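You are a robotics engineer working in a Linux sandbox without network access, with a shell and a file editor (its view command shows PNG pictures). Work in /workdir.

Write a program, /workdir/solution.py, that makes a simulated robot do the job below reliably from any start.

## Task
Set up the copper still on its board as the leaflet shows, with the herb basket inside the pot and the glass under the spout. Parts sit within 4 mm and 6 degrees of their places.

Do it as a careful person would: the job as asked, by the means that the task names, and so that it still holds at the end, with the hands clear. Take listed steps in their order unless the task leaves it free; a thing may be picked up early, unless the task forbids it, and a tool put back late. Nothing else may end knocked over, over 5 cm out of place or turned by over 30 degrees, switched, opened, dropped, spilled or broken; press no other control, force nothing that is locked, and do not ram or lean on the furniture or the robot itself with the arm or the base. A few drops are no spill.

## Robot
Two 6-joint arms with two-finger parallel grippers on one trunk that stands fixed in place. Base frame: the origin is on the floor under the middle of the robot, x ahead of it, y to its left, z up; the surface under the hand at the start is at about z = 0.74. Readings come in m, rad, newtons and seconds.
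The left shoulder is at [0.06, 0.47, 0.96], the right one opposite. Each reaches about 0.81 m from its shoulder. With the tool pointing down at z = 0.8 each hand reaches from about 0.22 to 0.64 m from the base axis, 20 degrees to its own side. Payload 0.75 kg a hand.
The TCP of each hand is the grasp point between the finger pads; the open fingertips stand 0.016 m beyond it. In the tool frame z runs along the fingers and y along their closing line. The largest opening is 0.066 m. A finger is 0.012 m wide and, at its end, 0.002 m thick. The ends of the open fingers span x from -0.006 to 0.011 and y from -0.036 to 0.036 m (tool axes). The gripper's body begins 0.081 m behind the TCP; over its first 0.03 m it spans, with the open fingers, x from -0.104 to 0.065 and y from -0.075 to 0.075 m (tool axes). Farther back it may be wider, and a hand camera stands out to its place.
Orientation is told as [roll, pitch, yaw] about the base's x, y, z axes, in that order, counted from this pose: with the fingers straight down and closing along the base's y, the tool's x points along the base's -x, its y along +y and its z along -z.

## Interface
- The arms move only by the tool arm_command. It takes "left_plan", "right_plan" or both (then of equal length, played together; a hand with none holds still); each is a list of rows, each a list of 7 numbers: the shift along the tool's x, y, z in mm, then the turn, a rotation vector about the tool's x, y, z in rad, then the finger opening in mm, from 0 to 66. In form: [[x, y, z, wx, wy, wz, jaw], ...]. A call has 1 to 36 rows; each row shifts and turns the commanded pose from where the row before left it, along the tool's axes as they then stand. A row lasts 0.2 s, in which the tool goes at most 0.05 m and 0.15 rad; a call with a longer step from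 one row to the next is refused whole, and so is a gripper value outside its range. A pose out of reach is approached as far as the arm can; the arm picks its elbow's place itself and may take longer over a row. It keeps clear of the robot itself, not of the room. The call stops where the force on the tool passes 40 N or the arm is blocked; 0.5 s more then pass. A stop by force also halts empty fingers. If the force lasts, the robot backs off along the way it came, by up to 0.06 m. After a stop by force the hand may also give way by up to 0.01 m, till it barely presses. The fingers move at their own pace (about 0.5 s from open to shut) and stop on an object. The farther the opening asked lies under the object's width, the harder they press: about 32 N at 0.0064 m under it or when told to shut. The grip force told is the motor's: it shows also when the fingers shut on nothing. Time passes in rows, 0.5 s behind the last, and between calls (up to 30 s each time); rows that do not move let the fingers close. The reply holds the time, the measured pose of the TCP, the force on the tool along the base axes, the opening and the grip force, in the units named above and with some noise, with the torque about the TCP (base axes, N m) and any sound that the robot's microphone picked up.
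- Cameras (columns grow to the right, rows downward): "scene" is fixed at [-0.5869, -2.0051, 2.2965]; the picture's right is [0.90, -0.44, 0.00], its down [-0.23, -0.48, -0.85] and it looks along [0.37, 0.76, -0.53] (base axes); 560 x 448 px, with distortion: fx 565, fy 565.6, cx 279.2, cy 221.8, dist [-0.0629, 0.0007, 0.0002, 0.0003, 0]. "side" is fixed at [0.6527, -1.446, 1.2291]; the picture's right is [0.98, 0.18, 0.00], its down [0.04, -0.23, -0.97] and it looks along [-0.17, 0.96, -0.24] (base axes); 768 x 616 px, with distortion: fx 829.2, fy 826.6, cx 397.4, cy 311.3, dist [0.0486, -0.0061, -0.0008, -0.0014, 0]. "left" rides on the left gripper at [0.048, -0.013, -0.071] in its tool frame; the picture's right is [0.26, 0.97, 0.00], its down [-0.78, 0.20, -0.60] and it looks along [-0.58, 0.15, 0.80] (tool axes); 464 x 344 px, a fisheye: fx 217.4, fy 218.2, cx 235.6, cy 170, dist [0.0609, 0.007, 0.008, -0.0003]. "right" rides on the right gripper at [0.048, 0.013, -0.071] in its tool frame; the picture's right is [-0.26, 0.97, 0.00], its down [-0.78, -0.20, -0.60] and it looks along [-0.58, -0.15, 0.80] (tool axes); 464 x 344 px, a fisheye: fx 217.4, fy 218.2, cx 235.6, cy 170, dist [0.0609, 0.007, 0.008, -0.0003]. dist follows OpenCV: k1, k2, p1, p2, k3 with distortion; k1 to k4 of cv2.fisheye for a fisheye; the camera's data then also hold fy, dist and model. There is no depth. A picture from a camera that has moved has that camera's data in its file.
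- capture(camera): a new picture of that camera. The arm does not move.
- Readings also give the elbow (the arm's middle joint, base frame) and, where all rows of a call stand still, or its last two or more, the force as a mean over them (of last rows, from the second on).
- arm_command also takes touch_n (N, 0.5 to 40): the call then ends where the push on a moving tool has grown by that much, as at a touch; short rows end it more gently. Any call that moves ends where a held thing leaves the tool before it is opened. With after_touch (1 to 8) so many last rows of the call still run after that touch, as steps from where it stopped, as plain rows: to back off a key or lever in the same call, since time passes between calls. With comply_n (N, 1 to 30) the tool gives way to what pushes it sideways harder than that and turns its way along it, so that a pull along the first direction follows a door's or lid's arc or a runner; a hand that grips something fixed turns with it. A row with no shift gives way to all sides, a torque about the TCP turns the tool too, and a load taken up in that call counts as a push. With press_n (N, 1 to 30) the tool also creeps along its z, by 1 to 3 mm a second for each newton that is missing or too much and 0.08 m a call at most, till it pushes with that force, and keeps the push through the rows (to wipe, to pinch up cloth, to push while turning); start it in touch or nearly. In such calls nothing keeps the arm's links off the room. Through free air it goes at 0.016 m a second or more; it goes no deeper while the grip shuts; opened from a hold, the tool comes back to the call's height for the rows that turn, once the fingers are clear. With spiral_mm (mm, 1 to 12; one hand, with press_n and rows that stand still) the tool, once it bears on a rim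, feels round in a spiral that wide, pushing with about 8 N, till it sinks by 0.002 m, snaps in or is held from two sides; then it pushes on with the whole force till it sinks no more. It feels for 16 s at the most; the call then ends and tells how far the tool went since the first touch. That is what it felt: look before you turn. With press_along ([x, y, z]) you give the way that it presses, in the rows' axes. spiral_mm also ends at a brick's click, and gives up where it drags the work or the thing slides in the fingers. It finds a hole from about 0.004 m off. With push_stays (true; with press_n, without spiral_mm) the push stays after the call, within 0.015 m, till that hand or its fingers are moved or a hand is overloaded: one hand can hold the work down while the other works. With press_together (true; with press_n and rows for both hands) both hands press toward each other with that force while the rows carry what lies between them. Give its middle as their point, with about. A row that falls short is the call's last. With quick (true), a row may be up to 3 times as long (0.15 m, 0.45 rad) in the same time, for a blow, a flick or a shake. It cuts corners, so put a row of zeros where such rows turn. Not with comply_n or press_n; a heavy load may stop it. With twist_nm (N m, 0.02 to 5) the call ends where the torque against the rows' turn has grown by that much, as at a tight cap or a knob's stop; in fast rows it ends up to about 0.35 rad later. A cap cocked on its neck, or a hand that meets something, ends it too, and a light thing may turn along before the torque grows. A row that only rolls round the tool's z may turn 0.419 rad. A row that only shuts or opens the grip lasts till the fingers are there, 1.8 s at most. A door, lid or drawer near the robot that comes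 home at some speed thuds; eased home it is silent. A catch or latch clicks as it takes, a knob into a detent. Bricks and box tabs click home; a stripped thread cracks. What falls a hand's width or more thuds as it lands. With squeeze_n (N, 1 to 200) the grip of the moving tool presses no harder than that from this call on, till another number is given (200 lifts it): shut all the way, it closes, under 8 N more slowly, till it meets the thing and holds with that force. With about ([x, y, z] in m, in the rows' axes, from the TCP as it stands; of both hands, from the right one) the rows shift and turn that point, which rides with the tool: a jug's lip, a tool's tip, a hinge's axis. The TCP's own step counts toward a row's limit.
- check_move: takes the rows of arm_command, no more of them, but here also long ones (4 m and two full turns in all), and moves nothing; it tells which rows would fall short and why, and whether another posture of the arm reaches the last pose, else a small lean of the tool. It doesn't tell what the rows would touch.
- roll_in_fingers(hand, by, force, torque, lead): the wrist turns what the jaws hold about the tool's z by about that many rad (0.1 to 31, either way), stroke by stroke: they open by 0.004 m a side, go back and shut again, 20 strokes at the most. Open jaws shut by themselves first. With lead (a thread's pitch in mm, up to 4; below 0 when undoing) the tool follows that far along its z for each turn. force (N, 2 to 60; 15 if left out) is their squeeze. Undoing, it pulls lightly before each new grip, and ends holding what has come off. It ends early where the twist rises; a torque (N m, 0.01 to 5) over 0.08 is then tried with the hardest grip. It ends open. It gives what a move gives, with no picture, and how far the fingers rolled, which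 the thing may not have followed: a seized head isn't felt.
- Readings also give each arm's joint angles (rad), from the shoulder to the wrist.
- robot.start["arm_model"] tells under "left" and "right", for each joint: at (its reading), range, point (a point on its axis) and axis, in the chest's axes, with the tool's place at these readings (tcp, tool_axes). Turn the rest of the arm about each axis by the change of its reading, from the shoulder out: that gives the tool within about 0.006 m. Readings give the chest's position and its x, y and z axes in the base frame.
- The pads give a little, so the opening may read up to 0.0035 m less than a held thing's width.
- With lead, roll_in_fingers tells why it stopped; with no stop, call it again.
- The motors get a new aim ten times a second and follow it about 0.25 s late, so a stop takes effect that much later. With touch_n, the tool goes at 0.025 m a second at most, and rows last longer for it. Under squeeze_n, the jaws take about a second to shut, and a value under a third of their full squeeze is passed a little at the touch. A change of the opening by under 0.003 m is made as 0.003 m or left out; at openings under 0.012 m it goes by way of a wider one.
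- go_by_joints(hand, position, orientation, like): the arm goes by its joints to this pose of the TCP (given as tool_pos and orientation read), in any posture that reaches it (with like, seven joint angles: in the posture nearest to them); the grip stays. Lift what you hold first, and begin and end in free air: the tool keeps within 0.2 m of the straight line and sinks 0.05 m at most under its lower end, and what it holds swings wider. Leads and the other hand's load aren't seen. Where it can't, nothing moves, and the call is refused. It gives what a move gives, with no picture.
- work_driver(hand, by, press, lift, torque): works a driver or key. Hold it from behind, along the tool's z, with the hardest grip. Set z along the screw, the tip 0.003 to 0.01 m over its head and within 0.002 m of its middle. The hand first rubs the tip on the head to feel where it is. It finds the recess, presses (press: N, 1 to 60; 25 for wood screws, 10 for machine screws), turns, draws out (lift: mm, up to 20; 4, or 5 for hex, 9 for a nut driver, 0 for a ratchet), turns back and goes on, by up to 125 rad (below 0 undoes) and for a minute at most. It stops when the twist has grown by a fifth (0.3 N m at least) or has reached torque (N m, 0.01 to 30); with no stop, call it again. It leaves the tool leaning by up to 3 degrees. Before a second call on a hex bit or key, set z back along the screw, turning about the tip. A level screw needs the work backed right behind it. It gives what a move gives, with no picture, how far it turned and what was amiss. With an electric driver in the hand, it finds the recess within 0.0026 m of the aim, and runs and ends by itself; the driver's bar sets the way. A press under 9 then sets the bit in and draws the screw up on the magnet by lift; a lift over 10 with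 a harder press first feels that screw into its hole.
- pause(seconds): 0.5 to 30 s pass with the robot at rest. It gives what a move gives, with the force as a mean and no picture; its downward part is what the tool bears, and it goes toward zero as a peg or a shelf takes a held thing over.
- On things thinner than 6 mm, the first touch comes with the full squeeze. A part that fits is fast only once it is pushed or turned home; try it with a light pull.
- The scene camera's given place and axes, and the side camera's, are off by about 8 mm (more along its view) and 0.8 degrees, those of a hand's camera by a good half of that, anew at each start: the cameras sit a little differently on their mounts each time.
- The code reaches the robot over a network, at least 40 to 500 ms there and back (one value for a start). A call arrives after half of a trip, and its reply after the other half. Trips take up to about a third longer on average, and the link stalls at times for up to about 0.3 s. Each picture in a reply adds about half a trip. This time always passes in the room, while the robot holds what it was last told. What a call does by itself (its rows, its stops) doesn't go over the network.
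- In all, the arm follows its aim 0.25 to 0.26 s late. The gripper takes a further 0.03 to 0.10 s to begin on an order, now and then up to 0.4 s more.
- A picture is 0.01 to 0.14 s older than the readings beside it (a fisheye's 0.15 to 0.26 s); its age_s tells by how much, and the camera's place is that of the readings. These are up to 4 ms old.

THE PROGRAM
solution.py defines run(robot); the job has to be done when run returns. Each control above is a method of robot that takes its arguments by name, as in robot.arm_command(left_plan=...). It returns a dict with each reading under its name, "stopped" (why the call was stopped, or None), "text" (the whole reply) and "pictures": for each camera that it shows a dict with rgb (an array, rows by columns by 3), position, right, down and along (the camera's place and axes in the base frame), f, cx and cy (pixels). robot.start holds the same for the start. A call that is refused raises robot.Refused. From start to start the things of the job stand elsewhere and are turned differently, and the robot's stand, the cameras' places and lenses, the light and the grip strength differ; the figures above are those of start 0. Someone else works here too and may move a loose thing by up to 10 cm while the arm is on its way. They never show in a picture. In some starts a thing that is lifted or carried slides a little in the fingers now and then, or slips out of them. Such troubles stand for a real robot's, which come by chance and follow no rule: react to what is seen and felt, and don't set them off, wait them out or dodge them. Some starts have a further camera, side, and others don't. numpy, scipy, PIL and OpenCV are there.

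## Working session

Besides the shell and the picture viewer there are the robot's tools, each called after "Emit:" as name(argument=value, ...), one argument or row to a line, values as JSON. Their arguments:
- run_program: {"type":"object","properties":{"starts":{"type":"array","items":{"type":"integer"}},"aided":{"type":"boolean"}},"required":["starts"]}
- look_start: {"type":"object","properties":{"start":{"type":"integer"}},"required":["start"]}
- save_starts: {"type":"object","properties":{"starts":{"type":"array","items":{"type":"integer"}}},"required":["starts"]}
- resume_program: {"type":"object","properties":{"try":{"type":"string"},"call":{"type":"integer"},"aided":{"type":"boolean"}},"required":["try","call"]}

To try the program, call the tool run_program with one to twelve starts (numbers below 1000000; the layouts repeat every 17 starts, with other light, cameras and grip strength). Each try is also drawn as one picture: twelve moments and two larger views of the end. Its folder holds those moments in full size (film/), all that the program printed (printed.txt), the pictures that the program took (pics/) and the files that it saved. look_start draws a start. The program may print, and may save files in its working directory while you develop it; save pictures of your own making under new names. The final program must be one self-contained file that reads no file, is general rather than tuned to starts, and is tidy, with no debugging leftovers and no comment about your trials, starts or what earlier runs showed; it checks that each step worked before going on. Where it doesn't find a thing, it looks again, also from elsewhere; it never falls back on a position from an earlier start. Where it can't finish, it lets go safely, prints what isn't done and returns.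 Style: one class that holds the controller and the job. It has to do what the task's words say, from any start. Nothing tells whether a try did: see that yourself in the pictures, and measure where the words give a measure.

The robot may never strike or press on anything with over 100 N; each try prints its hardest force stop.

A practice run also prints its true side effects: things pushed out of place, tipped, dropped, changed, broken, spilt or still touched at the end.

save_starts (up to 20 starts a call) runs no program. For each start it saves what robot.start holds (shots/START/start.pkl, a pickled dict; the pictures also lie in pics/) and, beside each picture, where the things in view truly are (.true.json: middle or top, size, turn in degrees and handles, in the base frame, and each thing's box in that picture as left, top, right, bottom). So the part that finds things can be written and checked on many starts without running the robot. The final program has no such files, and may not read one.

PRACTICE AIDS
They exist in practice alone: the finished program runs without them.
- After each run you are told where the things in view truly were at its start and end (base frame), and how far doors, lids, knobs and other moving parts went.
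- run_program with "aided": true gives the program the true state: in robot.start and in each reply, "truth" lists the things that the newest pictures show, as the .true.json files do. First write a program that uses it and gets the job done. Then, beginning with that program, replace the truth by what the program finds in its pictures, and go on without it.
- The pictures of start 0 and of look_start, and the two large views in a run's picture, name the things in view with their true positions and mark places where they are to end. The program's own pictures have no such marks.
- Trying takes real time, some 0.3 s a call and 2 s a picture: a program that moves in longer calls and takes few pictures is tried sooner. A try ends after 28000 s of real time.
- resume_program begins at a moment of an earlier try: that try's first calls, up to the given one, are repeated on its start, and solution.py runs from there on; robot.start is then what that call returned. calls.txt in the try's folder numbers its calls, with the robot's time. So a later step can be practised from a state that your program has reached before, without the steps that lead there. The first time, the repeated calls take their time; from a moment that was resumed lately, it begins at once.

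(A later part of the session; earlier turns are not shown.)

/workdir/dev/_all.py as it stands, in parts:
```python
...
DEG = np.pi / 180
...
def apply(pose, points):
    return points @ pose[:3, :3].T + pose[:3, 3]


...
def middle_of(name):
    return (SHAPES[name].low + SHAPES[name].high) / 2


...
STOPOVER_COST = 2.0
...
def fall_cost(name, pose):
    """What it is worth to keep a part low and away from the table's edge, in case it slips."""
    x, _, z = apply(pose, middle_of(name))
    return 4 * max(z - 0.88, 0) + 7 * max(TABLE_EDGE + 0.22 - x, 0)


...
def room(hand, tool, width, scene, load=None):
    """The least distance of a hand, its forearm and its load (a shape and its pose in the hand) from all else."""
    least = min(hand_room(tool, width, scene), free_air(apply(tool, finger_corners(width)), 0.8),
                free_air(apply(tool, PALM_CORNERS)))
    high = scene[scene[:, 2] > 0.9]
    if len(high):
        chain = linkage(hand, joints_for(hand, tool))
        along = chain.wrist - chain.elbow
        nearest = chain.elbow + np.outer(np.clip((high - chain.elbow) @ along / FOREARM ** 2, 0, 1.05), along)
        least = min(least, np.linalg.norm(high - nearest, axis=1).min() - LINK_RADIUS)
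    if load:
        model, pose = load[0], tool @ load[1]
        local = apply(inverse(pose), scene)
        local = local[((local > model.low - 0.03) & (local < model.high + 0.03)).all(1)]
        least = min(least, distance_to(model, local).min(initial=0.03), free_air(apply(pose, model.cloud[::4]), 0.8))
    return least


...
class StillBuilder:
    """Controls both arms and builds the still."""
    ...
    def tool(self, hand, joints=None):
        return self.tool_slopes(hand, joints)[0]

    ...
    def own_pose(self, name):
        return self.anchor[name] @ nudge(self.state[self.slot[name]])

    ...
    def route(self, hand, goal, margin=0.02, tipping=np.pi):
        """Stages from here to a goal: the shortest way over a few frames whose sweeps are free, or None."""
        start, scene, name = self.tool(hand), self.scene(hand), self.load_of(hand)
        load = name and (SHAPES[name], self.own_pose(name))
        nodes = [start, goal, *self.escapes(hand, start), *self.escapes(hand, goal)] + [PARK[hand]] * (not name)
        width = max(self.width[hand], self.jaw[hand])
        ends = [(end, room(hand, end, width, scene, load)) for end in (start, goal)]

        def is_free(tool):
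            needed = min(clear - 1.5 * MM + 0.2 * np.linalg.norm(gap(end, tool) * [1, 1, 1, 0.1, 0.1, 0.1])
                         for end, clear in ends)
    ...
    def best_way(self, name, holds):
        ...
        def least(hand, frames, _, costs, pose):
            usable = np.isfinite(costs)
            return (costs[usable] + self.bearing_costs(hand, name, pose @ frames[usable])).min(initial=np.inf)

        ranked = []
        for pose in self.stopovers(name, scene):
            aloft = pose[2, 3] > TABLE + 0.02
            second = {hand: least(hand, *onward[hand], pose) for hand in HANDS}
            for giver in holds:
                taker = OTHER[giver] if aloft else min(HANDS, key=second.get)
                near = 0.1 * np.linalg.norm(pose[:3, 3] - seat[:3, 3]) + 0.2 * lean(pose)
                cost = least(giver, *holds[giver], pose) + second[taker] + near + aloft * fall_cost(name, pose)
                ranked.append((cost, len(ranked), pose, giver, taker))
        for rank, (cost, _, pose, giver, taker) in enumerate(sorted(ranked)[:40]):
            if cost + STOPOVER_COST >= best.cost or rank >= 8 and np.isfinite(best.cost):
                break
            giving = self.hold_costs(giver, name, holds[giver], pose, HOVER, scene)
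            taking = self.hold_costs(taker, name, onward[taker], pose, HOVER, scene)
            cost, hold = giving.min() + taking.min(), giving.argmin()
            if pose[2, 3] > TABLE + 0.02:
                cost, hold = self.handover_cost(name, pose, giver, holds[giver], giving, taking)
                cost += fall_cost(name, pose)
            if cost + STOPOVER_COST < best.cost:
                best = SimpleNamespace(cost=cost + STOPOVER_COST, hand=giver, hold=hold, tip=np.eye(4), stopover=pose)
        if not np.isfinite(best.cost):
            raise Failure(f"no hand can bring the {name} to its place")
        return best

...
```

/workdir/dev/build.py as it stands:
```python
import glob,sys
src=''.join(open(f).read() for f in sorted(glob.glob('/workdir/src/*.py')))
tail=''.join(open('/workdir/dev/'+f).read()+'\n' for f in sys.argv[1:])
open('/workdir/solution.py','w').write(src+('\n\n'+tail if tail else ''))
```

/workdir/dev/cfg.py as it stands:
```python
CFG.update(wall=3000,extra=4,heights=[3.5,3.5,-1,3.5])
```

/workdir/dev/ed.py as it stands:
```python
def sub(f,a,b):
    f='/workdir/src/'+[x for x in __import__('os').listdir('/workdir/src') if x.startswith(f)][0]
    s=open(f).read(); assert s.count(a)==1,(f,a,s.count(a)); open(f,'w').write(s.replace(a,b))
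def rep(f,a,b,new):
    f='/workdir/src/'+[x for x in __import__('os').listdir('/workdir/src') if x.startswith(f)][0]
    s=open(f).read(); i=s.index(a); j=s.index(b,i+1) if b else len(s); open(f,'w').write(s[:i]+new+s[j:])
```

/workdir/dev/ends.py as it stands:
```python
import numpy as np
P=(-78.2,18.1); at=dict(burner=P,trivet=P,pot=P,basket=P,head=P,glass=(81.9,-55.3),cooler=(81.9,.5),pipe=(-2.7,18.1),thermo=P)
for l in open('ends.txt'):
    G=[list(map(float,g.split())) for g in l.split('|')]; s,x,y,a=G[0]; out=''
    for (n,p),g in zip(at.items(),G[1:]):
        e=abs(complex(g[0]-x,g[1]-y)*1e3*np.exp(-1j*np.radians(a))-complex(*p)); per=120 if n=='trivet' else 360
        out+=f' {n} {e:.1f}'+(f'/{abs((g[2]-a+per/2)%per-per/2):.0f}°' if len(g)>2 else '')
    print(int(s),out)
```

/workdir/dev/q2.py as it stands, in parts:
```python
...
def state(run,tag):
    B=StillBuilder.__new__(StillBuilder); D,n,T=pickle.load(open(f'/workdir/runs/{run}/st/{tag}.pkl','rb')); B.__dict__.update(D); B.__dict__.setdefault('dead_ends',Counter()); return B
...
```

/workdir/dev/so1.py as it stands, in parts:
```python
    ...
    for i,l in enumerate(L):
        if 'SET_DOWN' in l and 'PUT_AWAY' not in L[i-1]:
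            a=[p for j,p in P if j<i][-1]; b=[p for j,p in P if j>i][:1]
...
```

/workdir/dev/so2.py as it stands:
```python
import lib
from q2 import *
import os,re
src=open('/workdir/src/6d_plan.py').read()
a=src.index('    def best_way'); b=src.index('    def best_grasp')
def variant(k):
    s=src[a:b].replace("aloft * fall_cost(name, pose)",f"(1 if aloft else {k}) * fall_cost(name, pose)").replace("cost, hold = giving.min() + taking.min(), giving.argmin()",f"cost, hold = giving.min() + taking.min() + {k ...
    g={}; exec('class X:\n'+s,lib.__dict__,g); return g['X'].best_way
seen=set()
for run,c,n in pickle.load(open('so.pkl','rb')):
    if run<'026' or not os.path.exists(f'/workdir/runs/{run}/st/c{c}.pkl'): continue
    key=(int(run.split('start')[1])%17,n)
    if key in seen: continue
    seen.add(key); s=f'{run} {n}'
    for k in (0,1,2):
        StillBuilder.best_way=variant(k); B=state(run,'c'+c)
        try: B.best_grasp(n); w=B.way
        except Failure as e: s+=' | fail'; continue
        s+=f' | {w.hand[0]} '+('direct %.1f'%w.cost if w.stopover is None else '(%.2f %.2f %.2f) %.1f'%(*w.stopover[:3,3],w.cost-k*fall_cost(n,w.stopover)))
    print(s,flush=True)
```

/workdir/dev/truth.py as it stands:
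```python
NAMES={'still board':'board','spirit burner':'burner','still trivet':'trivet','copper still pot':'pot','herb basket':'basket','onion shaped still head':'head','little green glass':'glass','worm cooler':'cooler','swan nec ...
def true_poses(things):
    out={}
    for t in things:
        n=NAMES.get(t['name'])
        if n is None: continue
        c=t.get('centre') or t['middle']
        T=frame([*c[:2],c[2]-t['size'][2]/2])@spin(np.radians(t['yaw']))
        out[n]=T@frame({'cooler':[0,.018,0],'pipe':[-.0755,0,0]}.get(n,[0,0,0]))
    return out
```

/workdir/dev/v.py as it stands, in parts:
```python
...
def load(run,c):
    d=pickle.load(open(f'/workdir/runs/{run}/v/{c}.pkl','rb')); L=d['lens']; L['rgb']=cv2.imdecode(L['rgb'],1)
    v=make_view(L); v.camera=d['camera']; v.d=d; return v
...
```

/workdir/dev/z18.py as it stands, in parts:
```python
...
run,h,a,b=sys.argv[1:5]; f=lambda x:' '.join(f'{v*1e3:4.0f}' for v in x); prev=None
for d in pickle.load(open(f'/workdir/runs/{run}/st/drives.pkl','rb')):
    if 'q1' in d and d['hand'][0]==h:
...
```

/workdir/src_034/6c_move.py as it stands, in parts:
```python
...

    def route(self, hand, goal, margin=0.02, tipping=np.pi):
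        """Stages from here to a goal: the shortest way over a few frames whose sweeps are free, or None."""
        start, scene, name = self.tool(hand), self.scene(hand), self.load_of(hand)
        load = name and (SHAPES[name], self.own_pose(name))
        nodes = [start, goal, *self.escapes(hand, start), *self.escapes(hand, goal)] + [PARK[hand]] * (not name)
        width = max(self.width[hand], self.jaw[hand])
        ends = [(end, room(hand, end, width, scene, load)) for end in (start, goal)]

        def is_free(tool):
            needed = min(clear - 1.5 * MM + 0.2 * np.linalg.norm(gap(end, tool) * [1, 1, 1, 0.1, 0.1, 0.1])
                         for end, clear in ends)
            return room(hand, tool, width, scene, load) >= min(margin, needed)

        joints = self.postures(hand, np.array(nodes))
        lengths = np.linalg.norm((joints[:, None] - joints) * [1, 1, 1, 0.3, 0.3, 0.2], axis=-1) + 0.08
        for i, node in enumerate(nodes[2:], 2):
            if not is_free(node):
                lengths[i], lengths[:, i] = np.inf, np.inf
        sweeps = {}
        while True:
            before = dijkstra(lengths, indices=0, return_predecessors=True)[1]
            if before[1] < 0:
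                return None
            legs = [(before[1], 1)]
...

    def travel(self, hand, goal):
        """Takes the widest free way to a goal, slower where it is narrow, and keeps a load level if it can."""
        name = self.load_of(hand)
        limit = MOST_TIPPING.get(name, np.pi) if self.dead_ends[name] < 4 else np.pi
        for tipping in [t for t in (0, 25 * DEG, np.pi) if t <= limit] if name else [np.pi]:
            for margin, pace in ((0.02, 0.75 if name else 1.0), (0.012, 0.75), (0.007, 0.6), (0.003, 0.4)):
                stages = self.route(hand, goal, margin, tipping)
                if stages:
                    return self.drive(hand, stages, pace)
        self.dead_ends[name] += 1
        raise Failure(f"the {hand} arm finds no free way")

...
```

```bash
cd /workdir/dev; export OMP_NUM_THREADS=1 OPENBLAS_NUM_THREADS=1; python - <<'E'
s=open('so2.py').read()
s=s.replace('''.replace("        return best\\n","        self.way=best\\n        return best\\n")''','')
s=s.replace("return g['X'].best_way","f=g['X'].best_way\n    def w(B,*a): B.way=f(B,*a); return B.way\n    return w")
open('so2.py','w').write(s)
E
timeout 570 python so2.py
```

```text
026_start72 trivet | l (0.30 0.10 0.74) 3.2 | l direct 3.5 | l direct 3.5
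026_start72 pot | l (0.30 0.12 0.74) 3.0 | l (0.30 0.12 0.74) 3.0 | l direct 4.3
026_start73 burner | l direct 3.5 | l direct 3.5 | l direct 3.5
026_start73 trivet | l (0.32 0.02 0.74) 3.7 | l (0.38 0.14 0.74) 3.3 | l (0.40 0.14 0.74) 3.6
026_start73 pot | l (0.32 0.04 0.74) 4.5 | l (0.34 0.08 0.74) 4.2 | l (0.36 0.12 0.74) 4.4
026_start73 basket | l (0.30 -0.06 0.74) 3.5 | l (0.46 0.12 0.74) 3.8 | l (0.46 0.12 0.74) 3.8
026_start73 head | l (0.30 0.02 0.74) 2.5 | l (0.42 0.12 0.74) 2.9 | l (0.44 0.12 0.74) 3.1
027_start105 burner | l (0.34 -0.02 0.74) 3.4 | l (0.36 -0.02 0.74) 3.5 | l (0.40 -0.04 0.74) 4.1
027_start105 trivet | l (0.34 0.12 0.74) 2.4 | l (0.40 0.12 0.74) 2.7 | l (0.40 0.12 0.74) 2.7
027_start105 pot | l (0.34 0.12 0.74) 3.8 | l (0.38 0.10 0.74) 4.0 | r direct 4.7
027_start105 basket | l (0.36 0.08 0.74) 2.1 | r direct 2.3 | r direct 2.3
```

```bash
cd /workdir/dev; export OMP_NUM_THREADS=1 OPENBLAS_NUM_THREADS=1; cp -r ../src ../src_035; python - <<'E'
from ed import *
sub('6d','''                cost = least(giver, *holds[giver], pose) + second[taker] + near + aloft * fall_cost(name, pose)
''','''                cost = least(giver, *holds[giver], pose) + second[taker] + near + fall_cost(name, pose)
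''')
sub('6d','''                cost += fall_cost(name, pose)
            if cost + STOPOVER_COST < best.cost:
                best = SimpleNamespace(cost=cost + STOPOVER_COST, hand=giver, hold=hold, tip=np.eye(4), stopover=pose)
''','''            cost += STOPOVER_COST + fall_cost(name, pose)
            if cost < best.cost:
                best = SimpleNamespace(cost=cost, hand=giver, hold=hold, tip=np.eye(4), stopover=pose)
''')
E
cat > so3.py <<'E'
import lib
from q2 import *
import os,re
src=open('/workdir/src/6c_move.py').read(); a=src.index('    def route'); b=src.index('    def travel')
s=src[a:b].replace("        for i, node in enumerate(nodes[2:], 2):","        risks = np.array([fall_cost(name, node @ load[1]) if load else 0 for node in nodes])\n        lengths *= 1 + risks[:, None] + risks\n        for i, node in enumerate(nodes[2:], 2):")
g={}; exec('class X:\n'+s,lib.__dict__,g); new=g['X'].route; old=StillBuilder.route
R=[]
for f in sorted(glob.glob('/workdir/runs/03[0-3]_*/log.txt'))[int(sys.argv[1])::2]:
    run=f.split('/')[-2]; DR=pickle.load(open(f'/workdir/runs/{run}/st/drives.pkl','rb'))
    for l in open(f):
        if ' INSERT ' in l or ' SET_DOWN ' in l:
            c,_,_,h,n=l.split()[:5]; d=[x for x in DR if x['n']==int(c) and x['hand']==h]
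            if not d or not os.path.exists(f'/workdir/runs/{run}/st/c{c}.pkl'): continue
            B=state(run,'c'+c); goal=B.tool(h,d[0]['want']); own=B.own_pose(n); r=[]
            for route in (old,new):
                st=None
                for tip in (0,25*DEG,np.pi):
                    for m in (.02,.012,.007,.003):
                        st=st or route(B,h,goal,m,tip)
                if not st: break
                P=np.array([apply(t@own,middle_of(n)) for s_ in st for t in s_]); w=np.r_[0,np.linalg.norm(np.diff(P,axis=0),axis=1)]
                r+=[P[:,0].min(),P[:,2].max(),w[P[:,0]<.32].sum(),w.sum()]
            if len(r)==8:
                R.append(r); e=min(P[0,0],P[-1,0])
                if r[0]<e-.02 and r[0]<.34 or abs(r[3]-r[7])>.03: print(run,c,n,'end x %.2f'%e,np.array(r),flush=True)
R=np.array(R); print(len(R),R.mean(0)*100)
E
(timeout 560 python so3.py 0 > so3a.txt & timeout 560 python so3.py 1 > so3b.txt; wait); cat so3a.txt so3b.txt
```

```text
030_start103 180 pot end x 0.36 [0.34 0.95 0.   0.47 0.34 0.95 0.   0.47]
030_start103 419 cooler end x 0.36 [0.33 0.97 0.   0.56 0.33 0.97 0.   0.56]
030_start109 331 cooler end x 0.31 [0.29 0.86 0.14 0.26 0.31 0.85 0.03 0.26]
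030_start115 263 head end x 0.46 [0.42 1.1  0.   0.58 0.46 1.03 0.   0.52]
030_start117 60 burner end x 0.31 [0.3  0.85 0.06 0.22 0.31 0.89 0.01 0.28]
030_start117 115 trivet end x 0.34 [0.34 1.01 0.   0.53 0.34 0.88 0.   0.42]
030_start117 212 pot end x 0.46 [0.42 1.   0.   0.38 0.44 0.94 0.   0.3 ]
030_start117 356 head end x 0.46 [0.46 1.08 0.   0.44 0.46 1.03 0.   0.38]
030_start117 552 thermometer end x 0.46 [0.42 1.29 0.   0.82 0.46 1.1  0.   0.52]
031_start119 163 pot end x 0.52 [0.52 0.94 0.   0.43 0.51 0.91 0.   0.39]
031_start119 300 glass end x 0.35 [0.3  1.08 0.09 0.63 0.34 0.9  0.   0.39]
031_start119 363 cooler end x 0.39 [0.36 0.97 0.   0.44 0.39 0.96 0.   0.48]
031_start122 202 trivet end x 0.32 [0.3  0.91 0.13 0.6  0.32 0.98 0.02 0.67]
031_start122 444 cooler end x 0.33 [0.33 0.94 0.   0.37 0.33 0.96 0.   0.41]
031_start130 426 thermometer end x 0.35 [0.33 1.14 0.   0.59 0.35 1.09 0.   0.56]
031_start132 157 pot end x 0.45 [0.45 0.97 0.   0.38 0.45 0.93 0.   0.3 ]
032_start136 286 glass end x 0.34 [0.3  1.08 0.12 0.63 0.34 0.9  0.   0.4 ]
032_start136 349 cooler end x 0.39 [0.36 0.97 0.   0.44 0.39 0.96 0.   0.48]
032_start139 150 trivet end x 0.34 [0.32 0.91 0.01 0.58 0.34 0.98 0.   0.64]
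032_start139 445 cooler end x 0.35 [0.34 0.94 0.   0.37 0.34 0.96 0.   0.41]
032_start143 340 cooler end x 0.31 [0.29 0.86 0.17 0.32 0.31 0.85 0.03 0.32]
032_start146 95 trivet end x 0.35 [0.35 1.01 0.   0.7  0.35 0.95 0.   0.74]
032_start146 367 pipe end x 0.44 [0.39 1.13 0.   0.73 0.39 1.13 0.   0.68]
033_start115 243 basket end x 0.46 [0.42 1.16 0.   0.77 0.46 1.13 0.   0.68]
033_start139 58 burner end x 0.34 [0.31 0.89 0.04 0.57 0.34 0.94 0.   0.65]
033_start139 144 trivet end x 0.34 [0.32 0.91 0.   0.58 0.34 0.98 0.   0.64]
033_start139 376 cooler end x 0.34 [0.34 0.94 0.   0.37 0.34 0.96 0.   0.41]
033_start160 337 cooler end x 0.31 [0.29 0.86 0.15 0.26 0.31 0.85 0.05 0.26]
033_start160 497 thermometer end x 0.48 [0.45 1.2  0.   0.78 0.48 1.13 0.   0.69]
157 [ 40.02 101.07   1.64  45.    40.63 100.32   1.12  44.53]
030_start106 123 trivet end x 0.30 [0.3  0.95 0.16 0.56 0.3  1.01 0.09 0.61]
030_start106 319 glass end x 0.29 [0.26 0.9  0.2  0.48 0.26 0.9  0.2  0.48]
030_start114 98 trivet end x 0.49 [0.49 0.95 0.   0.54 0.49 0.91 0.   0.51]
030_start114 143 pot end x 0.49 [0.49 0.97 0.   0.33 0.46 0.94 0.   0.29]
030_start116 93 trivet end x 0.38 [0.38 0.95 0.   0.57 0.38 0.93 0.   0.53]
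030_start116 322 cooler end x 0.45 [0.45 0.96 0.   0.39 0.45 0.96 0.   0.35]
031_start121 106 trivet end x 0.40 [0.41 1.01 0.   0.57 0.4  0.88 0.   0.47]
031_start126 349 cooler end x 0.35 [0.33 0.86 0.   0.24 0.35 0.85 0.   0.24]
031_start131 110 trivet end x 0.49 [0.49 0.95 0.   0.54 0.49 0.91 0.   0.51]
031_start131 148 pot end x 0.49 [0.49 0.97 0.   0.33 0.46 0.94 0.   0.29]
031_start131 184 basket end x 0.46 [0.45 1.08 0.   0.55 0.46 1.01 0.   0.48]
031_start135 138 trivet end x 0.42 [0.42 1.01 0.   0.61 0.42 0.93 0.   0.52]
031_start135 460 thermometer end x 0.29 [0.29 1.15 0.21 0.63 0.29 1.12 0.11 0.58]
032_start137 148 pot end x 0.36 [0.34 0.95 0.   0.47 0.34 0.95 0.   0.47]
032_start137 434 thermometer end x 0.36 [0.34 1.15 0.   0.61 0.34 1.15 0.   0.61]
032_start142 95 trivet end x 0.36 [0.37 1.01 0.   0.57 0.36 0.93 0.   0.52]
032_start142 272 glass end x 0.42 [0.38 0.98 0.   0.53 0.37 0.86 0.   0.42]
032_start142 403 thermometer end x 0.39 [0.39 1.14 0.   0.6  0.39 1.11 0.   0.56]
032_start144 334 glass end x 0.32 [0.28 0.98 0.33 0.57 0.29 0.97 0.22 0.58]
032_start151 64 burner end x 0.30 [0.3  0.85 0.06 0.22 0.3  0.89 0.01 0.28]
032_start151 106 trivet end x 0.34 [0.35 1.01 0.   0.53 0.34 0.88 0.   0.42]
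032_start151 173 pot end x 0.46 [0.42 1.   0.   0.38 0.44 0.94 0.   0.3 ]
032_start151 326 glass end x 0.29 [0.29 0.88 0.08 0.26 0.29 0.86 0.07 0.22]
032_start151 550 thermometer end x 0.46 [0.42 1.29 0.   0.83 0.46 1.1  0.   0.52]
033_start135 100 trivet end x 0.42 [0.42 1.01 0.   0.62 0.41 0.93 0.   0.52]
033_start135 457 thermometer end x 0.29 [0.29 1.15 0.21 0.63 0.29 1.12 0.12 0.57]
033_start151 100 trivet end x 0.34 [0.34 1.01 0.   0.53 0.34 0.88 0.   0.42]
033_start151 153 pot end x 0.46 [0.42 1.   0.   0.38 0.43 0.94 0.   0.3 ]
033_start151 311 glass end x 0.29 [0.29 0.88 0.08 0.26 0.29 0.86 0.07 0.22]
033_start151 479 thermometer end x 0.46 [0.43 1.15 0.   0.52 0.46 1.14 0.   0.48]
033_start151 543 thermometer end x 0.46 [0.43 1.15 0.   0.12 0.46 1.13 0.   0.07]
033_start161 202 pot end x 0.52 [0.52 0.93 0.   0.48 0.49 0.91 0.   0.41]
033_start161 254 basket end x 0.52 [0.5  1.01 0.   0.35 0.52 1.01 0.   0.4 ]
033_start161 339 glass end x 0.32 [0.27 0.92 0.22 0.39 0.32 0.92 0.09 0.39]
033_start161 395 cooler end x 0.36 [0.33 1.03 0.   0.54 0.36 0.96 0.   0.54]
033_start161 436 pipe end x 0.44 [0.36 1.13 0.   0.78 0.35 1.07 0.   0.74]
153 [ 42.4  100.99   1.5   41.11  42.53 100.01   1.03  40.01]
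```

```bash
cd /workdir/dev; export OMP_NUM_THREADS=1 OPENBLAS_NUM_THREADS=1; python - <<'E'
from ed import *
sub('6c','''        for i, node in enumerate(nodes[2:], 2):
''','''        if load:
            risks = np.array([fall_cost(name, node @ load[1]) for node in nodes])
            lengths *= 1 + risks[:, None] + risks
        for i, node in enumerate(nodes[2:], 2):
''')
sub('6c','''        """Stages from here to a goal: the shortest way over a few frames whose sweeps are free, or None."""
''','''        """Stages from here to a goal, over a few frames whose sweeps are free, or None.

        The way is the shortest one, or with a load one that stays low and off the table's edge.
        """
''')
E
cat >> ends.txt <<'E'
209 0.546 0.04 176 | 0.623 0.016 | 0.623 0.015 176 | 0.623 0.015 | 0.623 0.015 | 0.624 0.015 | 0.468 0.102 | 0.464 0.046 178 | 0.548 0.02 175 | 0.624 0.014
210 0.487 -0.122 -86 | 0.498 -0.043 | 0.5 -0.043 -85 | 0.501 -0.043 | 0.501 -0.044 | 0.5 -0.044 | 0.437 -0.207 | 0.493 -0.203 -86 | 0.505 -0.119 -86 | 0.5 -0.043
211 0.551 0.07 2 | 0.472 0.085 | 0.473 0.085 2 | 0.473 0.085 | 0.474 0.084 | 0.473 0.085 | 0.635 0.018 | 0.632 0.073 -2 | 0.548 0.088 2 | 0.473 0.086
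212 0.44 -0.009 178 | 0.517 -0.03 | 0.517 -0.031 -62 | 0.517 -0.031 | 0.516 -0.03 | 0.517 -0.031 | 0.36 0.049 | 0.357 -0.006 180 | 0.442 -0.027 177 | 0.518 -0.031
213 0.559 -0.046 -113 | 0.605 0.019 | 0.607 0.02 127 | 0.608 0.02 | 0.608 0.02 | 0.607 0.02 | 0.477 -0.101 | 0.529 -0.122 -113 | 0.579 -0.05 -113 | 0.607 0.02
214 0.454 -0.006 85 | 0.43 -0.083 | 0.429 -0.083 -35 | 0.43 -0.084 | 0.429 -0.085 | 0.43 -0.084 | 0.516 0.071 | 0.461 0.075 86 | 0.436 -0.008 86 | 0.43 -0.083
215 0.426 -0.076 2 | 0.348 -0.061 | 0.348 -0.062 2 | 0.348 -0.062 | 0.349 -0.063 | 0.349 -0.063 | 0.51 -0.128 | 0.508 -0.072 1 | 0.424 -0.058 3 | 0.348 -0.061
E
python ends.py | tail -7; echo "CFG.update(wall=3000)" > cfg.py; cd ..; python dev/build.py tail_log.py
```

```text
209  burner 0.6 trivet 1.5/0° pot 1.5 basket 1.5 head 1.9 glass 1.1 cooler 0.8/2° pipe 1.8/1° thermo 2.8
210  burner 1.6 trivet 0.5/1° pot 1.4 basket 1.9 head 1.3 glass 0.8 cooler 0.7/0° pipe 1.0/0° thermo 0.5
211  burner 0.4 trivet 0.9/0° pot 0.9 basket 2.2 head 0.9 glass 0.5 cooler 0.9/4° pipe 0.3/0° thermo 1.0
212  burner 0.6 trivet 1.3/0° pot 1.3 basket 1.5 head 1.3 glass 0.1 cooler 1.3/2° pipe 0.2/1° thermo 1.3
213  burner 1.2 trivet 1.3/0° pot 2.1 basket 2.1 head 1.3 glass 1.5 cooler 1.6/0° pipe 2.4/0° thermo 1.3
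214  burner 1.1 trivet 0.7/0° pot 1.9 basket 2.7 head 1.9 glass 0.3 cooler 0.7/1° pipe 0.9/1° thermo 1.1
215  burner 0.9 trivet 1.6/0° pot 1.6 basket 3.0 head 3.0 glass 0.5 cooler 0.7/1° pipe 1.3/1° thermo 0.9
```

Emit:
run_program(
  starts=[208,212,213,214,211,209,207,204],
  aided=true,
)

```text
start 208: the program ran to its end; ended at 1200 s after 570 calls; force stops 6, the hardest at 40 N; side effects: none; picture: runs/036_start208/film.png
truly, at the start (base frame, m): still board middle [0.506, -0.005, 0.798], turned 164.0 degrees; spirit burner middle [0.582, 0.182, 0.761], turned 67.0 degrees; still trivet middle [0.539, 0.523, 0.773], turned 113.0 degrees; copper still pot middle [0.418, 0.26, 0.792], turned 13.0 degrees; herb basket middle [0.691, 0.379, 0.772], turned 70.0 degrees; onion shaped still head middle [0.584, 0.295, 0.791], turned -76.0 degrees; little green glass middle [0.29, -0.106, 0.767], turned -141.0 degrees; worm cooler middle [0.466, -0.344, 0.788], turned -91.0 degrees; swan neck pipe middle [0.621, -0.288, 0.82], turned -89.0 degrees; dial thermometer middle [0.499, -0.251, 0.761], turned 179.0 degrees; thermometer holder middle [0.465, -0.185, 0.753], turned -90.0 degrees
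truly, at the end (base frame, m): still board middle [0.506, -0.005, 0.798], turned 164.0 degrees; spirit burner middle [0.577, -0.043, 0.779], turned -24.0 degrees; still trivet middle [0.576, -0.044, 0.791], turned 44.0 degrees; copper still pot middle [0.576, -0.043, 0.868], turned -34.0 degrees; herb basket middle [0.577, -0.043, 0.914], turned 78.0 degrees; onion shaped still head middle [0.577, -0.043, 0.959], turned -80.0 degrees; little green glass middle [0.442, 0.071, 0.785], turned -119.0 degrees; worm cooler middle [0.426, 0.018, 0.888], turned 166.0 degrees; swan neck pipe middle [0.504, -0.023, 0.988], turned 164.0 degrees; dial thermometer middle [0.575, -0.044, 1.057], turned 149.0 degrees
Trouble with the pot: the left arm was stopped: stopped in row 6 (left hand): the held thing left the tool; the commanded pose is now the measured one
Trouble with the pipe: the right arm was stopped: stopped in row 3 (right hand): the force on the tool passed its limit at 40 N (the readings are from after the stop); the commanded pose is now the measured one
Trouble with the pipe: the right arm was stopped: stopped in row 3 (right hand): the force on the tool passed its limit at 40 N (the readings are from after the stop); the commanded pose is now the measured one
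Trouble with the pipe: the right arm was stopped: stopped in row 3 (right hand): the force on the tool passed its limit at 40 N (the readings are from after the stop); the commanded pose is now the measured one
Trouble with the pipe: the right arm was stopped: stopped in row 3 (right hand): the force on the tool passed its limit at 40 N (the readings are from after the stop); the commanded pose is now the measured one
The still is set up.
home: 9 wall 1689

start 212: the program ran to its end; ended at 1011 s after 503 calls; force stops 0; side effects: none; picture: runs/036_start212/film.png
truly, at the start (base frame, m): still board middle [0.442, -0.005, 0.798], turned 177.0 degrees; spirit burner middle [0.393, 0.255, 0.761], turned -26.0 degrees; still trivet middle [0.318, 0.365, 0.773], turned -165.0 degrees; copper still pot middle [0.579, 0.311, 0.792], turned -1.0 degrees; herb basket middle [0.635, 0.195, 0.772], turned -70.0 degrees; onion shaped still head middle [0.61, 0.492, 0.791], turned 93.0 degrees; little green glass middle [0.318, -0.146, 0.767], turned -106.0 degrees; worm cooler middle [0.43, -0.37, 0.788], turned -110.0 degrees; swan neck pipe middle [0.588, -0.234, 0.82], turned -74.0 degrees; dial thermometer middle [0.388, -0.218, 0.761], turned 173.0 degrees; thermometer holder middle [0.465, -0.185, 0.753], turned -90.0 degrees; pipe rest middle [0.589, -0.238, 0.791], turned -74.0 degrees
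truly, at the end (base frame, m): still board middle [0.442, -0.005, 0.798], turned 177.0 degrees; spirit burner middle [0.519, -0.029, 0.779], turned 3.0 degrees; still trivet middle [0.519, -0.028, 0.791], turned -63.0 degrees; copper still pot middle [0.519, -0.028, 0.868], turned -5.0 degrees; herb basket middle [0.519, -0.028, 0.914], turned -35.0 degrees; onion shaped still head middle [0.52, -0.028, 0.959], turned 97.0 degrees; little green glass middle [0.363, 0.055, 0.785], turned -106.0 degrees; worm cooler middle [0.359, 0.0, 0.888], turned 179.0 degrees; swan neck pipe middle [0.444, -0.023, 0.988], turned 177.0 degrees; dial thermometer middle [0.52, -0.027, 1.057], turned 86.0 degrees
Trouble with the burner: the burner is not where it was
The still is set up.
home: 9 wall 1484

start 213: the program ran to its end; ended at 1078 s after 499 calls; force stops 0; side effects: none; picture: runs/036_start213/film.png
truly, at the start (base frame, m): still board middle [0.559, -0.046, 0.798], turned -113.0 degrees; spirit burner middle [0.368, -0.056, 0.761], turned 48.0 degrees; still trivet middle [0.316, 0.365, 0.773], turned 20.0 degrees; copper still pot middle [0.337, 0.214, 0.792], turned 78.0 degrees; herb basket middle [0.458, 0.394, 0.772], turned -63.0 degrees; onion shaped still head middle [0.576, 0.33, 0.791], turned -19.0 degrees; little green glass middle [0.361, -0.338, 0.767], turned -22.0 degrees; worm cooler middle [0.467, -0.49, 0.788], turned 11.0 degrees; swan neck pipe middle [0.6, -0.36, 0.82], turned -81.0 degrees; dial thermometer middle [0.32, -0.134, 0.761], turned -92.0 degrees; thermometer holder middle [0.465, -0.285, 0.753], turned -90.0 degrees
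truly, at the end (base frame, m): still board middle [0.559, -0.046, 0.798], turned -113.0 degrees; spirit burner middle [0.605, 0.019, 0.779], turned 111.0 degrees; still trivet middle [0.606, 0.019, 0.791], turned 128.0 degrees; copper still pot middle [0.607, 0.018, 0.868], turned 153.0 degrees; herb basket middle [0.607, 0.018, 0.914], turned 166.0 degrees; onion shaped still head middle [0.608, 0.019, 0.959], turned -112.0 degrees; little green glass middle [0.476, -0.101, 0.785], turned 135.0 degrees; worm cooler middle [0.528, -0.121, 0.888], turned -112.0 degrees; swan neck pipe middle [0.579, -0.051, 0.988], turned -113.0 degrees; dial thermometer middle [0.608, 0.02, 1.057], turned -29.0 degrees; thermometer holder middle [0.465, -0.285, 0.753], turned -90.0 degrees
Trouble with the pot: the left arm finds no free way
The still is set up.
home: 9 wall 1533

start 214: the program ran to its end; ended at 1135 s after 459 calls; force stops 0; side effects: none; picture: runs/036_start214/film.png
truly, at the start (base frame, m): still board middle [0.454, -0.006, 0.798], turned 85.0 degrees; spirit burner middle [0.295, 0.16, 0.761], turned 70.0 degrees; still trivet middle [0.337, 0.321, 0.773], turned 123.0 degrees; copper still pot middle [0.515, 0.323, 0.792], turned -156.0 degrees; herb basket middle [0.422, 0.47, 0.772], turned 51.0 degrees; onion shaped still head middle [0.661, 0.133, 0.791], turned -153.0 degrees; little green glass middle [0.301, -0.063, 0.767], turned -118.0 degrees; worm cooler middle [0.371, -0.381, 0.788], turned 88.0 degrees; swan neck pipe middle [0.562, -0.354, 0.82], turned -98.0 degrees; dial thermometer middle [0.63, -0.023, 0.761], turned 12.0 degrees; thermometer holder middle [0.465, -0.235, 0.753], turned -90.0 degrees
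truly, at the end (base frame, m): still board middle [0.454, -0.006, 0.798], turned 85.0 degrees; spirit burner middle [0.429, -0.081, 0.779], turned 169.0 degrees; still trivet middle [0.429, -0.083, 0.791], turned -35.0 degrees; copper still pot middle [0.43, -0.084, 0.868], turned -109.0 degrees; herb basket middle [0.431, -0.084, 0.914], turned -127.0 degrees; onion shaped still head middle [0.431, -0.083, 0.959], turned -178.0 degrees; little green glass middle [0.516, 0.07, 0.785], turned -22.0 degrees; worm cooler middle [0.462, 0.077, 0.888], turned 86.0 degrees; swan neck pipe middle [0.437, -0.007, 0.988], turned 86.0 degrees; dial thermometer middle [0.431, -0.083, 1.057], turned -28.0 degrees; thermometer holder middle [0.465, -0.235, 0.753], turned -90.0 degrees; pipe rest middle [0.562, -0.358, 0.791], turned -97.0 degrees
The still is set up.
home: 9 wall 1652

start 211: the program ran to its end; ended at 1031 s after 535 calls; force stops 0; side effects: none; picture: runs/036_start211/film.png
truly, at the start (base frame, m): still board middle [0.551, 0.07, 0.798], turned 2.0 degrees; spirit burner middle [0.44, 0.241, 0.761], turned -7.0 degrees; still trivet middle [0.32, 0.135, 0.773], turned 6.0 degrees; copper still pot middle [0.594, 0.274, 0.792], turned 83.0 degrees; herb basket middle [0.471, 0.346, 0.772], turned -176.0 degrees; onion shaped still head middle [0.732, 0.405, 0.791], turned -30.0 degrees; little green glass middle [0.508, -0.265, 0.767], turned -163.0 degrees; worm cooler middle [0.342, -0.315, 0.788], turned 35.0 degrees; swan neck pipe middle [0.598, -0.173, 0.82], turned -98.0 degrees; dial thermometer middle [0.51, -0.387, 0.761], turned -133.0 degrees; thermometer holder middle [0.465, -0.185, 0.753], turned -90.0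 degrees; pipe rest middle [0.597, -0.177, 0.791], turned -98.0 degrees
truly, at the end (base frame, m): still board middle [0.551, 0.07, 0.798], turned 2.0 degrees; spirit burner middle [0.473, 0.085, 0.779], turned -84.0 degrees; still trivet middle [0.473, 0.085, 0.791], turned 2.0 degrees; copper still pot middle [0.473, 0.086, 0.868], turned 62.0 degrees; herb basket middle [0.474, 0.086, 0.914], turned -131.0 degrees; onion shaped still head middle [0.473, 0.085, 0.959], turned -42.0 degrees; little green glass middle [0.635, 0.018, 0.785], turned 162.0 degrees; worm cooler middle [0.632, 0.073, 0.888], turned -2.0 degrees; swan neck pipe middle [0.549, 0.087, 0.988], turned 2.0 degrees; dial thermometer middle [0.472, 0.084, 1.057], turned -135.0 degrees
Trouble with the basket: the basket is not where it was
The still is set up.
home: 9 wall 1561

start 209: the program ran to its end; ended at 1060 s after 536 calls; force stops 0; side effects: none; picture: runs/036_start209/film.png
truly, at the start (base frame, m): still board middle [0.546, 0.04, 0.798], turned 176.0 degrees; spirit burner middle [0.332, 0.143, 0.761], turned -32.0 degrees; still trivet middle [0.307, 0.375, 0.773], turned 33.0 degrees; copper still pot middle [0.545, 0.291, 0.792], turned -71.0 degrees; herb basket middle [0.699, 0.274, 0.772], turned -147.0 degrees; onion shaped still head middle [0.647, 0.506, 0.791], turned 121.0 degrees; little green glass middle [0.349, -0.112, 0.767], turned -49.0 degrees; worm cooler middle [0.402, -0.396, 0.788], turned -2.0 degrees; swan neck pipe middle [0.595, -0.296, 0.82], turned -66.0 degrees; dial thermometer middle [0.482, -0.321, 0.761], turned 4.0 degrees; thermometer holder middle [0.465, -0.185, 0.753], turned -90.0 degrees; short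 divider middle [0.4, 0.973, 0.771], turned -90.0 degrees; short divider middle [0.4, 1.01, 0.771], turned -90.0 degrees; pipe rest middle [0.597, -0.299, 0.791], turned -66.0 degrees; mould peg middle [0.545, 0.973, 0.782], turned -90.0 degrees; short divider middle [0.4, 1.047, 0.771], turned -90.0 degrees
truly, at the end (base frame, m): still board middle [0.546, 0.04, 0.798], turned 176.0 degrees; spirit burner middle [0.623, 0.016, 0.779], turned 23.0 degrees; still trivet middle [0.624, 0.016, 0.791], turned 176.0 degrees; copper still pot middle [0.624, 0.015, 0.868], turned -53.0 degrees; herb basket middle [0.625, 0.015, 0.914], turned -133.0 degrees; onion shaped still head middle [0.625, 0.016, 0.959], turned 94.0 degrees; little green glass middle [0.469, 0.101, 0.785], turned -24.0 degrees; worm cooler middle [0.464, 0.046, 0.888], turned 179.0 degrees; swan neck pipe middle [0.549, 0.022, 0.988], turned 175.0 degrees; dial thermometer middle [0.624, 0.016, 1.057], turned 7.0 degrees
Trouble with the glass: the glass is not where it was
The still is set up.
home: 9 wall 1575

start 207: the program ran to its end; ended at 1017 s after 545 calls; force stops 1, the hardest at 40 N; side effects: none; picture: runs/036_start207/film.png
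truly, at the start (base frame, m): still board middle [0.494, -0.178, 0.798], turned 177.0 degrees; spirit burner middle [0.447, 0.342, 0.761], turned 155.0 degrees; still trivet middle [0.461, 0.215, 0.773], turned -98.0 degrees; copper still pot middle [0.565, 0.023, 0.792], turned -19.0 degrees; herb basket middle [0.305, 0.223, 0.772], turned -101.0 degrees; onion shaped still head middle [0.42, 0.045, 0.791], turned 69.0 degrees; little green glass middle [0.288, 0.03, 0.767], turned 141.0 degrees; worm cooler middle [0.335, -0.469, 0.788], turned -127.0 degrees; swan neck pipe middle [0.539, -0.409, 0.82], turned -93.0 degrees; dial thermometer middle [0.466, -0.448, 0.761], turned -77.0 degrees; thermometer holder middle [0.415, -0.335, 0.753], turned -90.0 degrees; pipe rest middle [0.539, -0.413, 0.791], turned -93.0 degrees
truly, at the end (base frame, m): still board middle [0.495, -0.178, 0.798], turned 177.0 degrees; spirit burner middle [0.572, -0.2, 0.779], turned 38.0 degrees; still trivet middle [0.572, -0.2, 0.791], turned 177.0 degrees; copper still pot middle [0.573, -0.2, 0.868], turned -79.0 degrees; herb basket middle [0.574, -0.2, 0.914], turned 140.0 degrees; onion shaped still head middle [0.574, -0.2, 0.959], turned 43.0 degrees; little green glass middle [0.416, -0.117, 0.785], turned -64.0 degrees; worm cooler middle [0.413, -0.173, 0.888], turned 178.0 degrees; swan neck pipe middle [0.497, -0.195, 0.988], turned 177.0 degrees; dial thermometer middle [0.572, -0.2, 1.057], turned -156.0 degrees; thermometer holder middle [0.415, -0.335, 0.753], turned -90.0 degrees; pipe rest middle [0.538, -0.413, 0.791], turned -93.0 degrees
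The still is set up.
home: 9 wall 1494

start 204: the program ran to its end; ended at 1119 s after 543 calls; force stops 0; side effects: none; picture: runs/036_start204/film.png
truly, at the start (base frame, m): still board middle [0.473, -0.024, 0.798], turned -165.0 degrees; spirit burner middle [0.437, 0.195, 0.761], turned -146.0 degrees; still trivet middle [0.335, 0.319, 0.773], turned -83.0 degrees; copper still pot middle [0.519, 0.336, 0.792], turned -175.0 degrees; herb basket middle [0.747, 0.358, 0.772], turned -114.0 degrees; onion shaped still head middle [0.662, 0.183, 0.791], turned -108.0 degrees; little green glass middle [0.349, -0.209, 0.767], turned -179.0 degrees; worm cooler middle [0.421, -0.415, 0.788], turned -83.0 degrees; swan neck pipe middle [0.545, -0.334, 0.82], turned -86.0 degrees; dial thermometer middle [0.636, -0.303, 0.761], turned 118.0 degrees; thermometer holder middle [0.465, -0.285, 0.753], turned -90.0 degrees; pipe rest middle [0.546, -0.338, 0.791], turned -86.0 degrees
truly, at the end (base frame, m): still board middle [0.473, -0.024, 0.798], turned -165.0 degrees; spirit burner middle [0.554, -0.021, 0.779], turned 98.0 degrees; still trivet middle [0.553, -0.022, 0.791], turned 75.0 degrees; copper still pot middle [0.553, -0.023, 0.868], turned -156.0 degrees; herb basket middle [0.554, -0.023, 0.914], turned -106.0 degrees; onion shaped still head middle [0.554, -0.023, 0.959], turned -131.0 degrees; little green glass middle [0.38, 0.006, 0.785], turned -119.0 degrees; worm cooler middle [0.394, -0.046, 0.888], turned -164.0 degrees; swan neck pipe middle [0.48, -0.042, 0.988], turned -166.0 degrees; dial thermometer middle [0.553, -0.024, 1.057], turned 109.0 degrees; thermometer holder middle [0.465, -0.285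, 0.753], turned -90.0 degrees; pipe rest middle [0.545, -0.338, 0.791], turned -86.0 degrees
Trouble with the trivet: the left arm was stopped: stopped in row 11 (left hand): the held thing left the tool; the commanded pose is now the measured one
The still is set up.
home: 9 wall 1570
```

```bash
cd /workdir; ls; ls dev | head -100; ls runs | tail -20; wc -l src/*; cat dev/cfg.py
```

```text
dev
pics
runs
shots
solution.py
src
src_016
src_018
src_022
src_025
src_026
src_032
src_032b
src_034
src_035
start0
_all.py
a.png
a.txt
b.png
ba.pkl
ba.py
ba2.pkl
ba2.py
build.py
c.png
c1.py
cfg.py
coarse.pkl
crop.py
d1.py
d2.py
e1.py
e2.py
e27.py
e28.py
e29.py
e3.py
e30.py
e31.py
e32.py
e33.py
e34.py
e4.py
e5.py
e6.py
e7.py
ed.py
ends.py
ends.txt
f1.py
f2.py
f3.py
f4.py
fb.py
fm.py
fr.py
fr2.py
geom.py
h1.py
k1.py
k2.py
k3.py
k4.py
lg.sh
lib.py
low1.py
low2.py
m0.png
m1.png
m1.py
m2.png
m2.py
m3.py
m4.py
m_basket.png
m_board.png
m_burner.png
m_cooler.png
m_glass.png
m_head.png
m_pipe.png
m_pot.png
m_rest.png
m_thermometer.png
m_trivet.png
mem.txt
off.py
p1.py
p2.py
p2a.txt
p2b.txt
p3.py
p4.py
p5.py
p6.py
p7.py
par.json
pl.py
q1.py
q2.py
q3.py
r1.py
r2.py
r3.py
recs.pkl
s1.py
s2.py
s_a.txt
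s_b.txt
s_c.txt
s_d.txt
s_e.txt
shapes.py
sheet.py
so.pkl
034_start204
034_start205
034_start206
034_start207
035_start208
035_start209
035_start210
035_start211
035_start212
035_start213
035_start214
035_start215
036_start204
036_start207
036_start208
036_start209
036_start211
036_start212
036_start213
036_start214
   292 src/1_geometry.py
    90 src/2_parts.py
   159 src/3_arm.py
   275 src/4_vision.py
   196 src/5_grasps.py
   270 src/6a_belief.py
   224 src/6b_find.py
   206 src/6c_move.py
   215 src/6d_plan.py
   523 src/6e_job.py
  2450 total
CFG.update(wall=3000)
```

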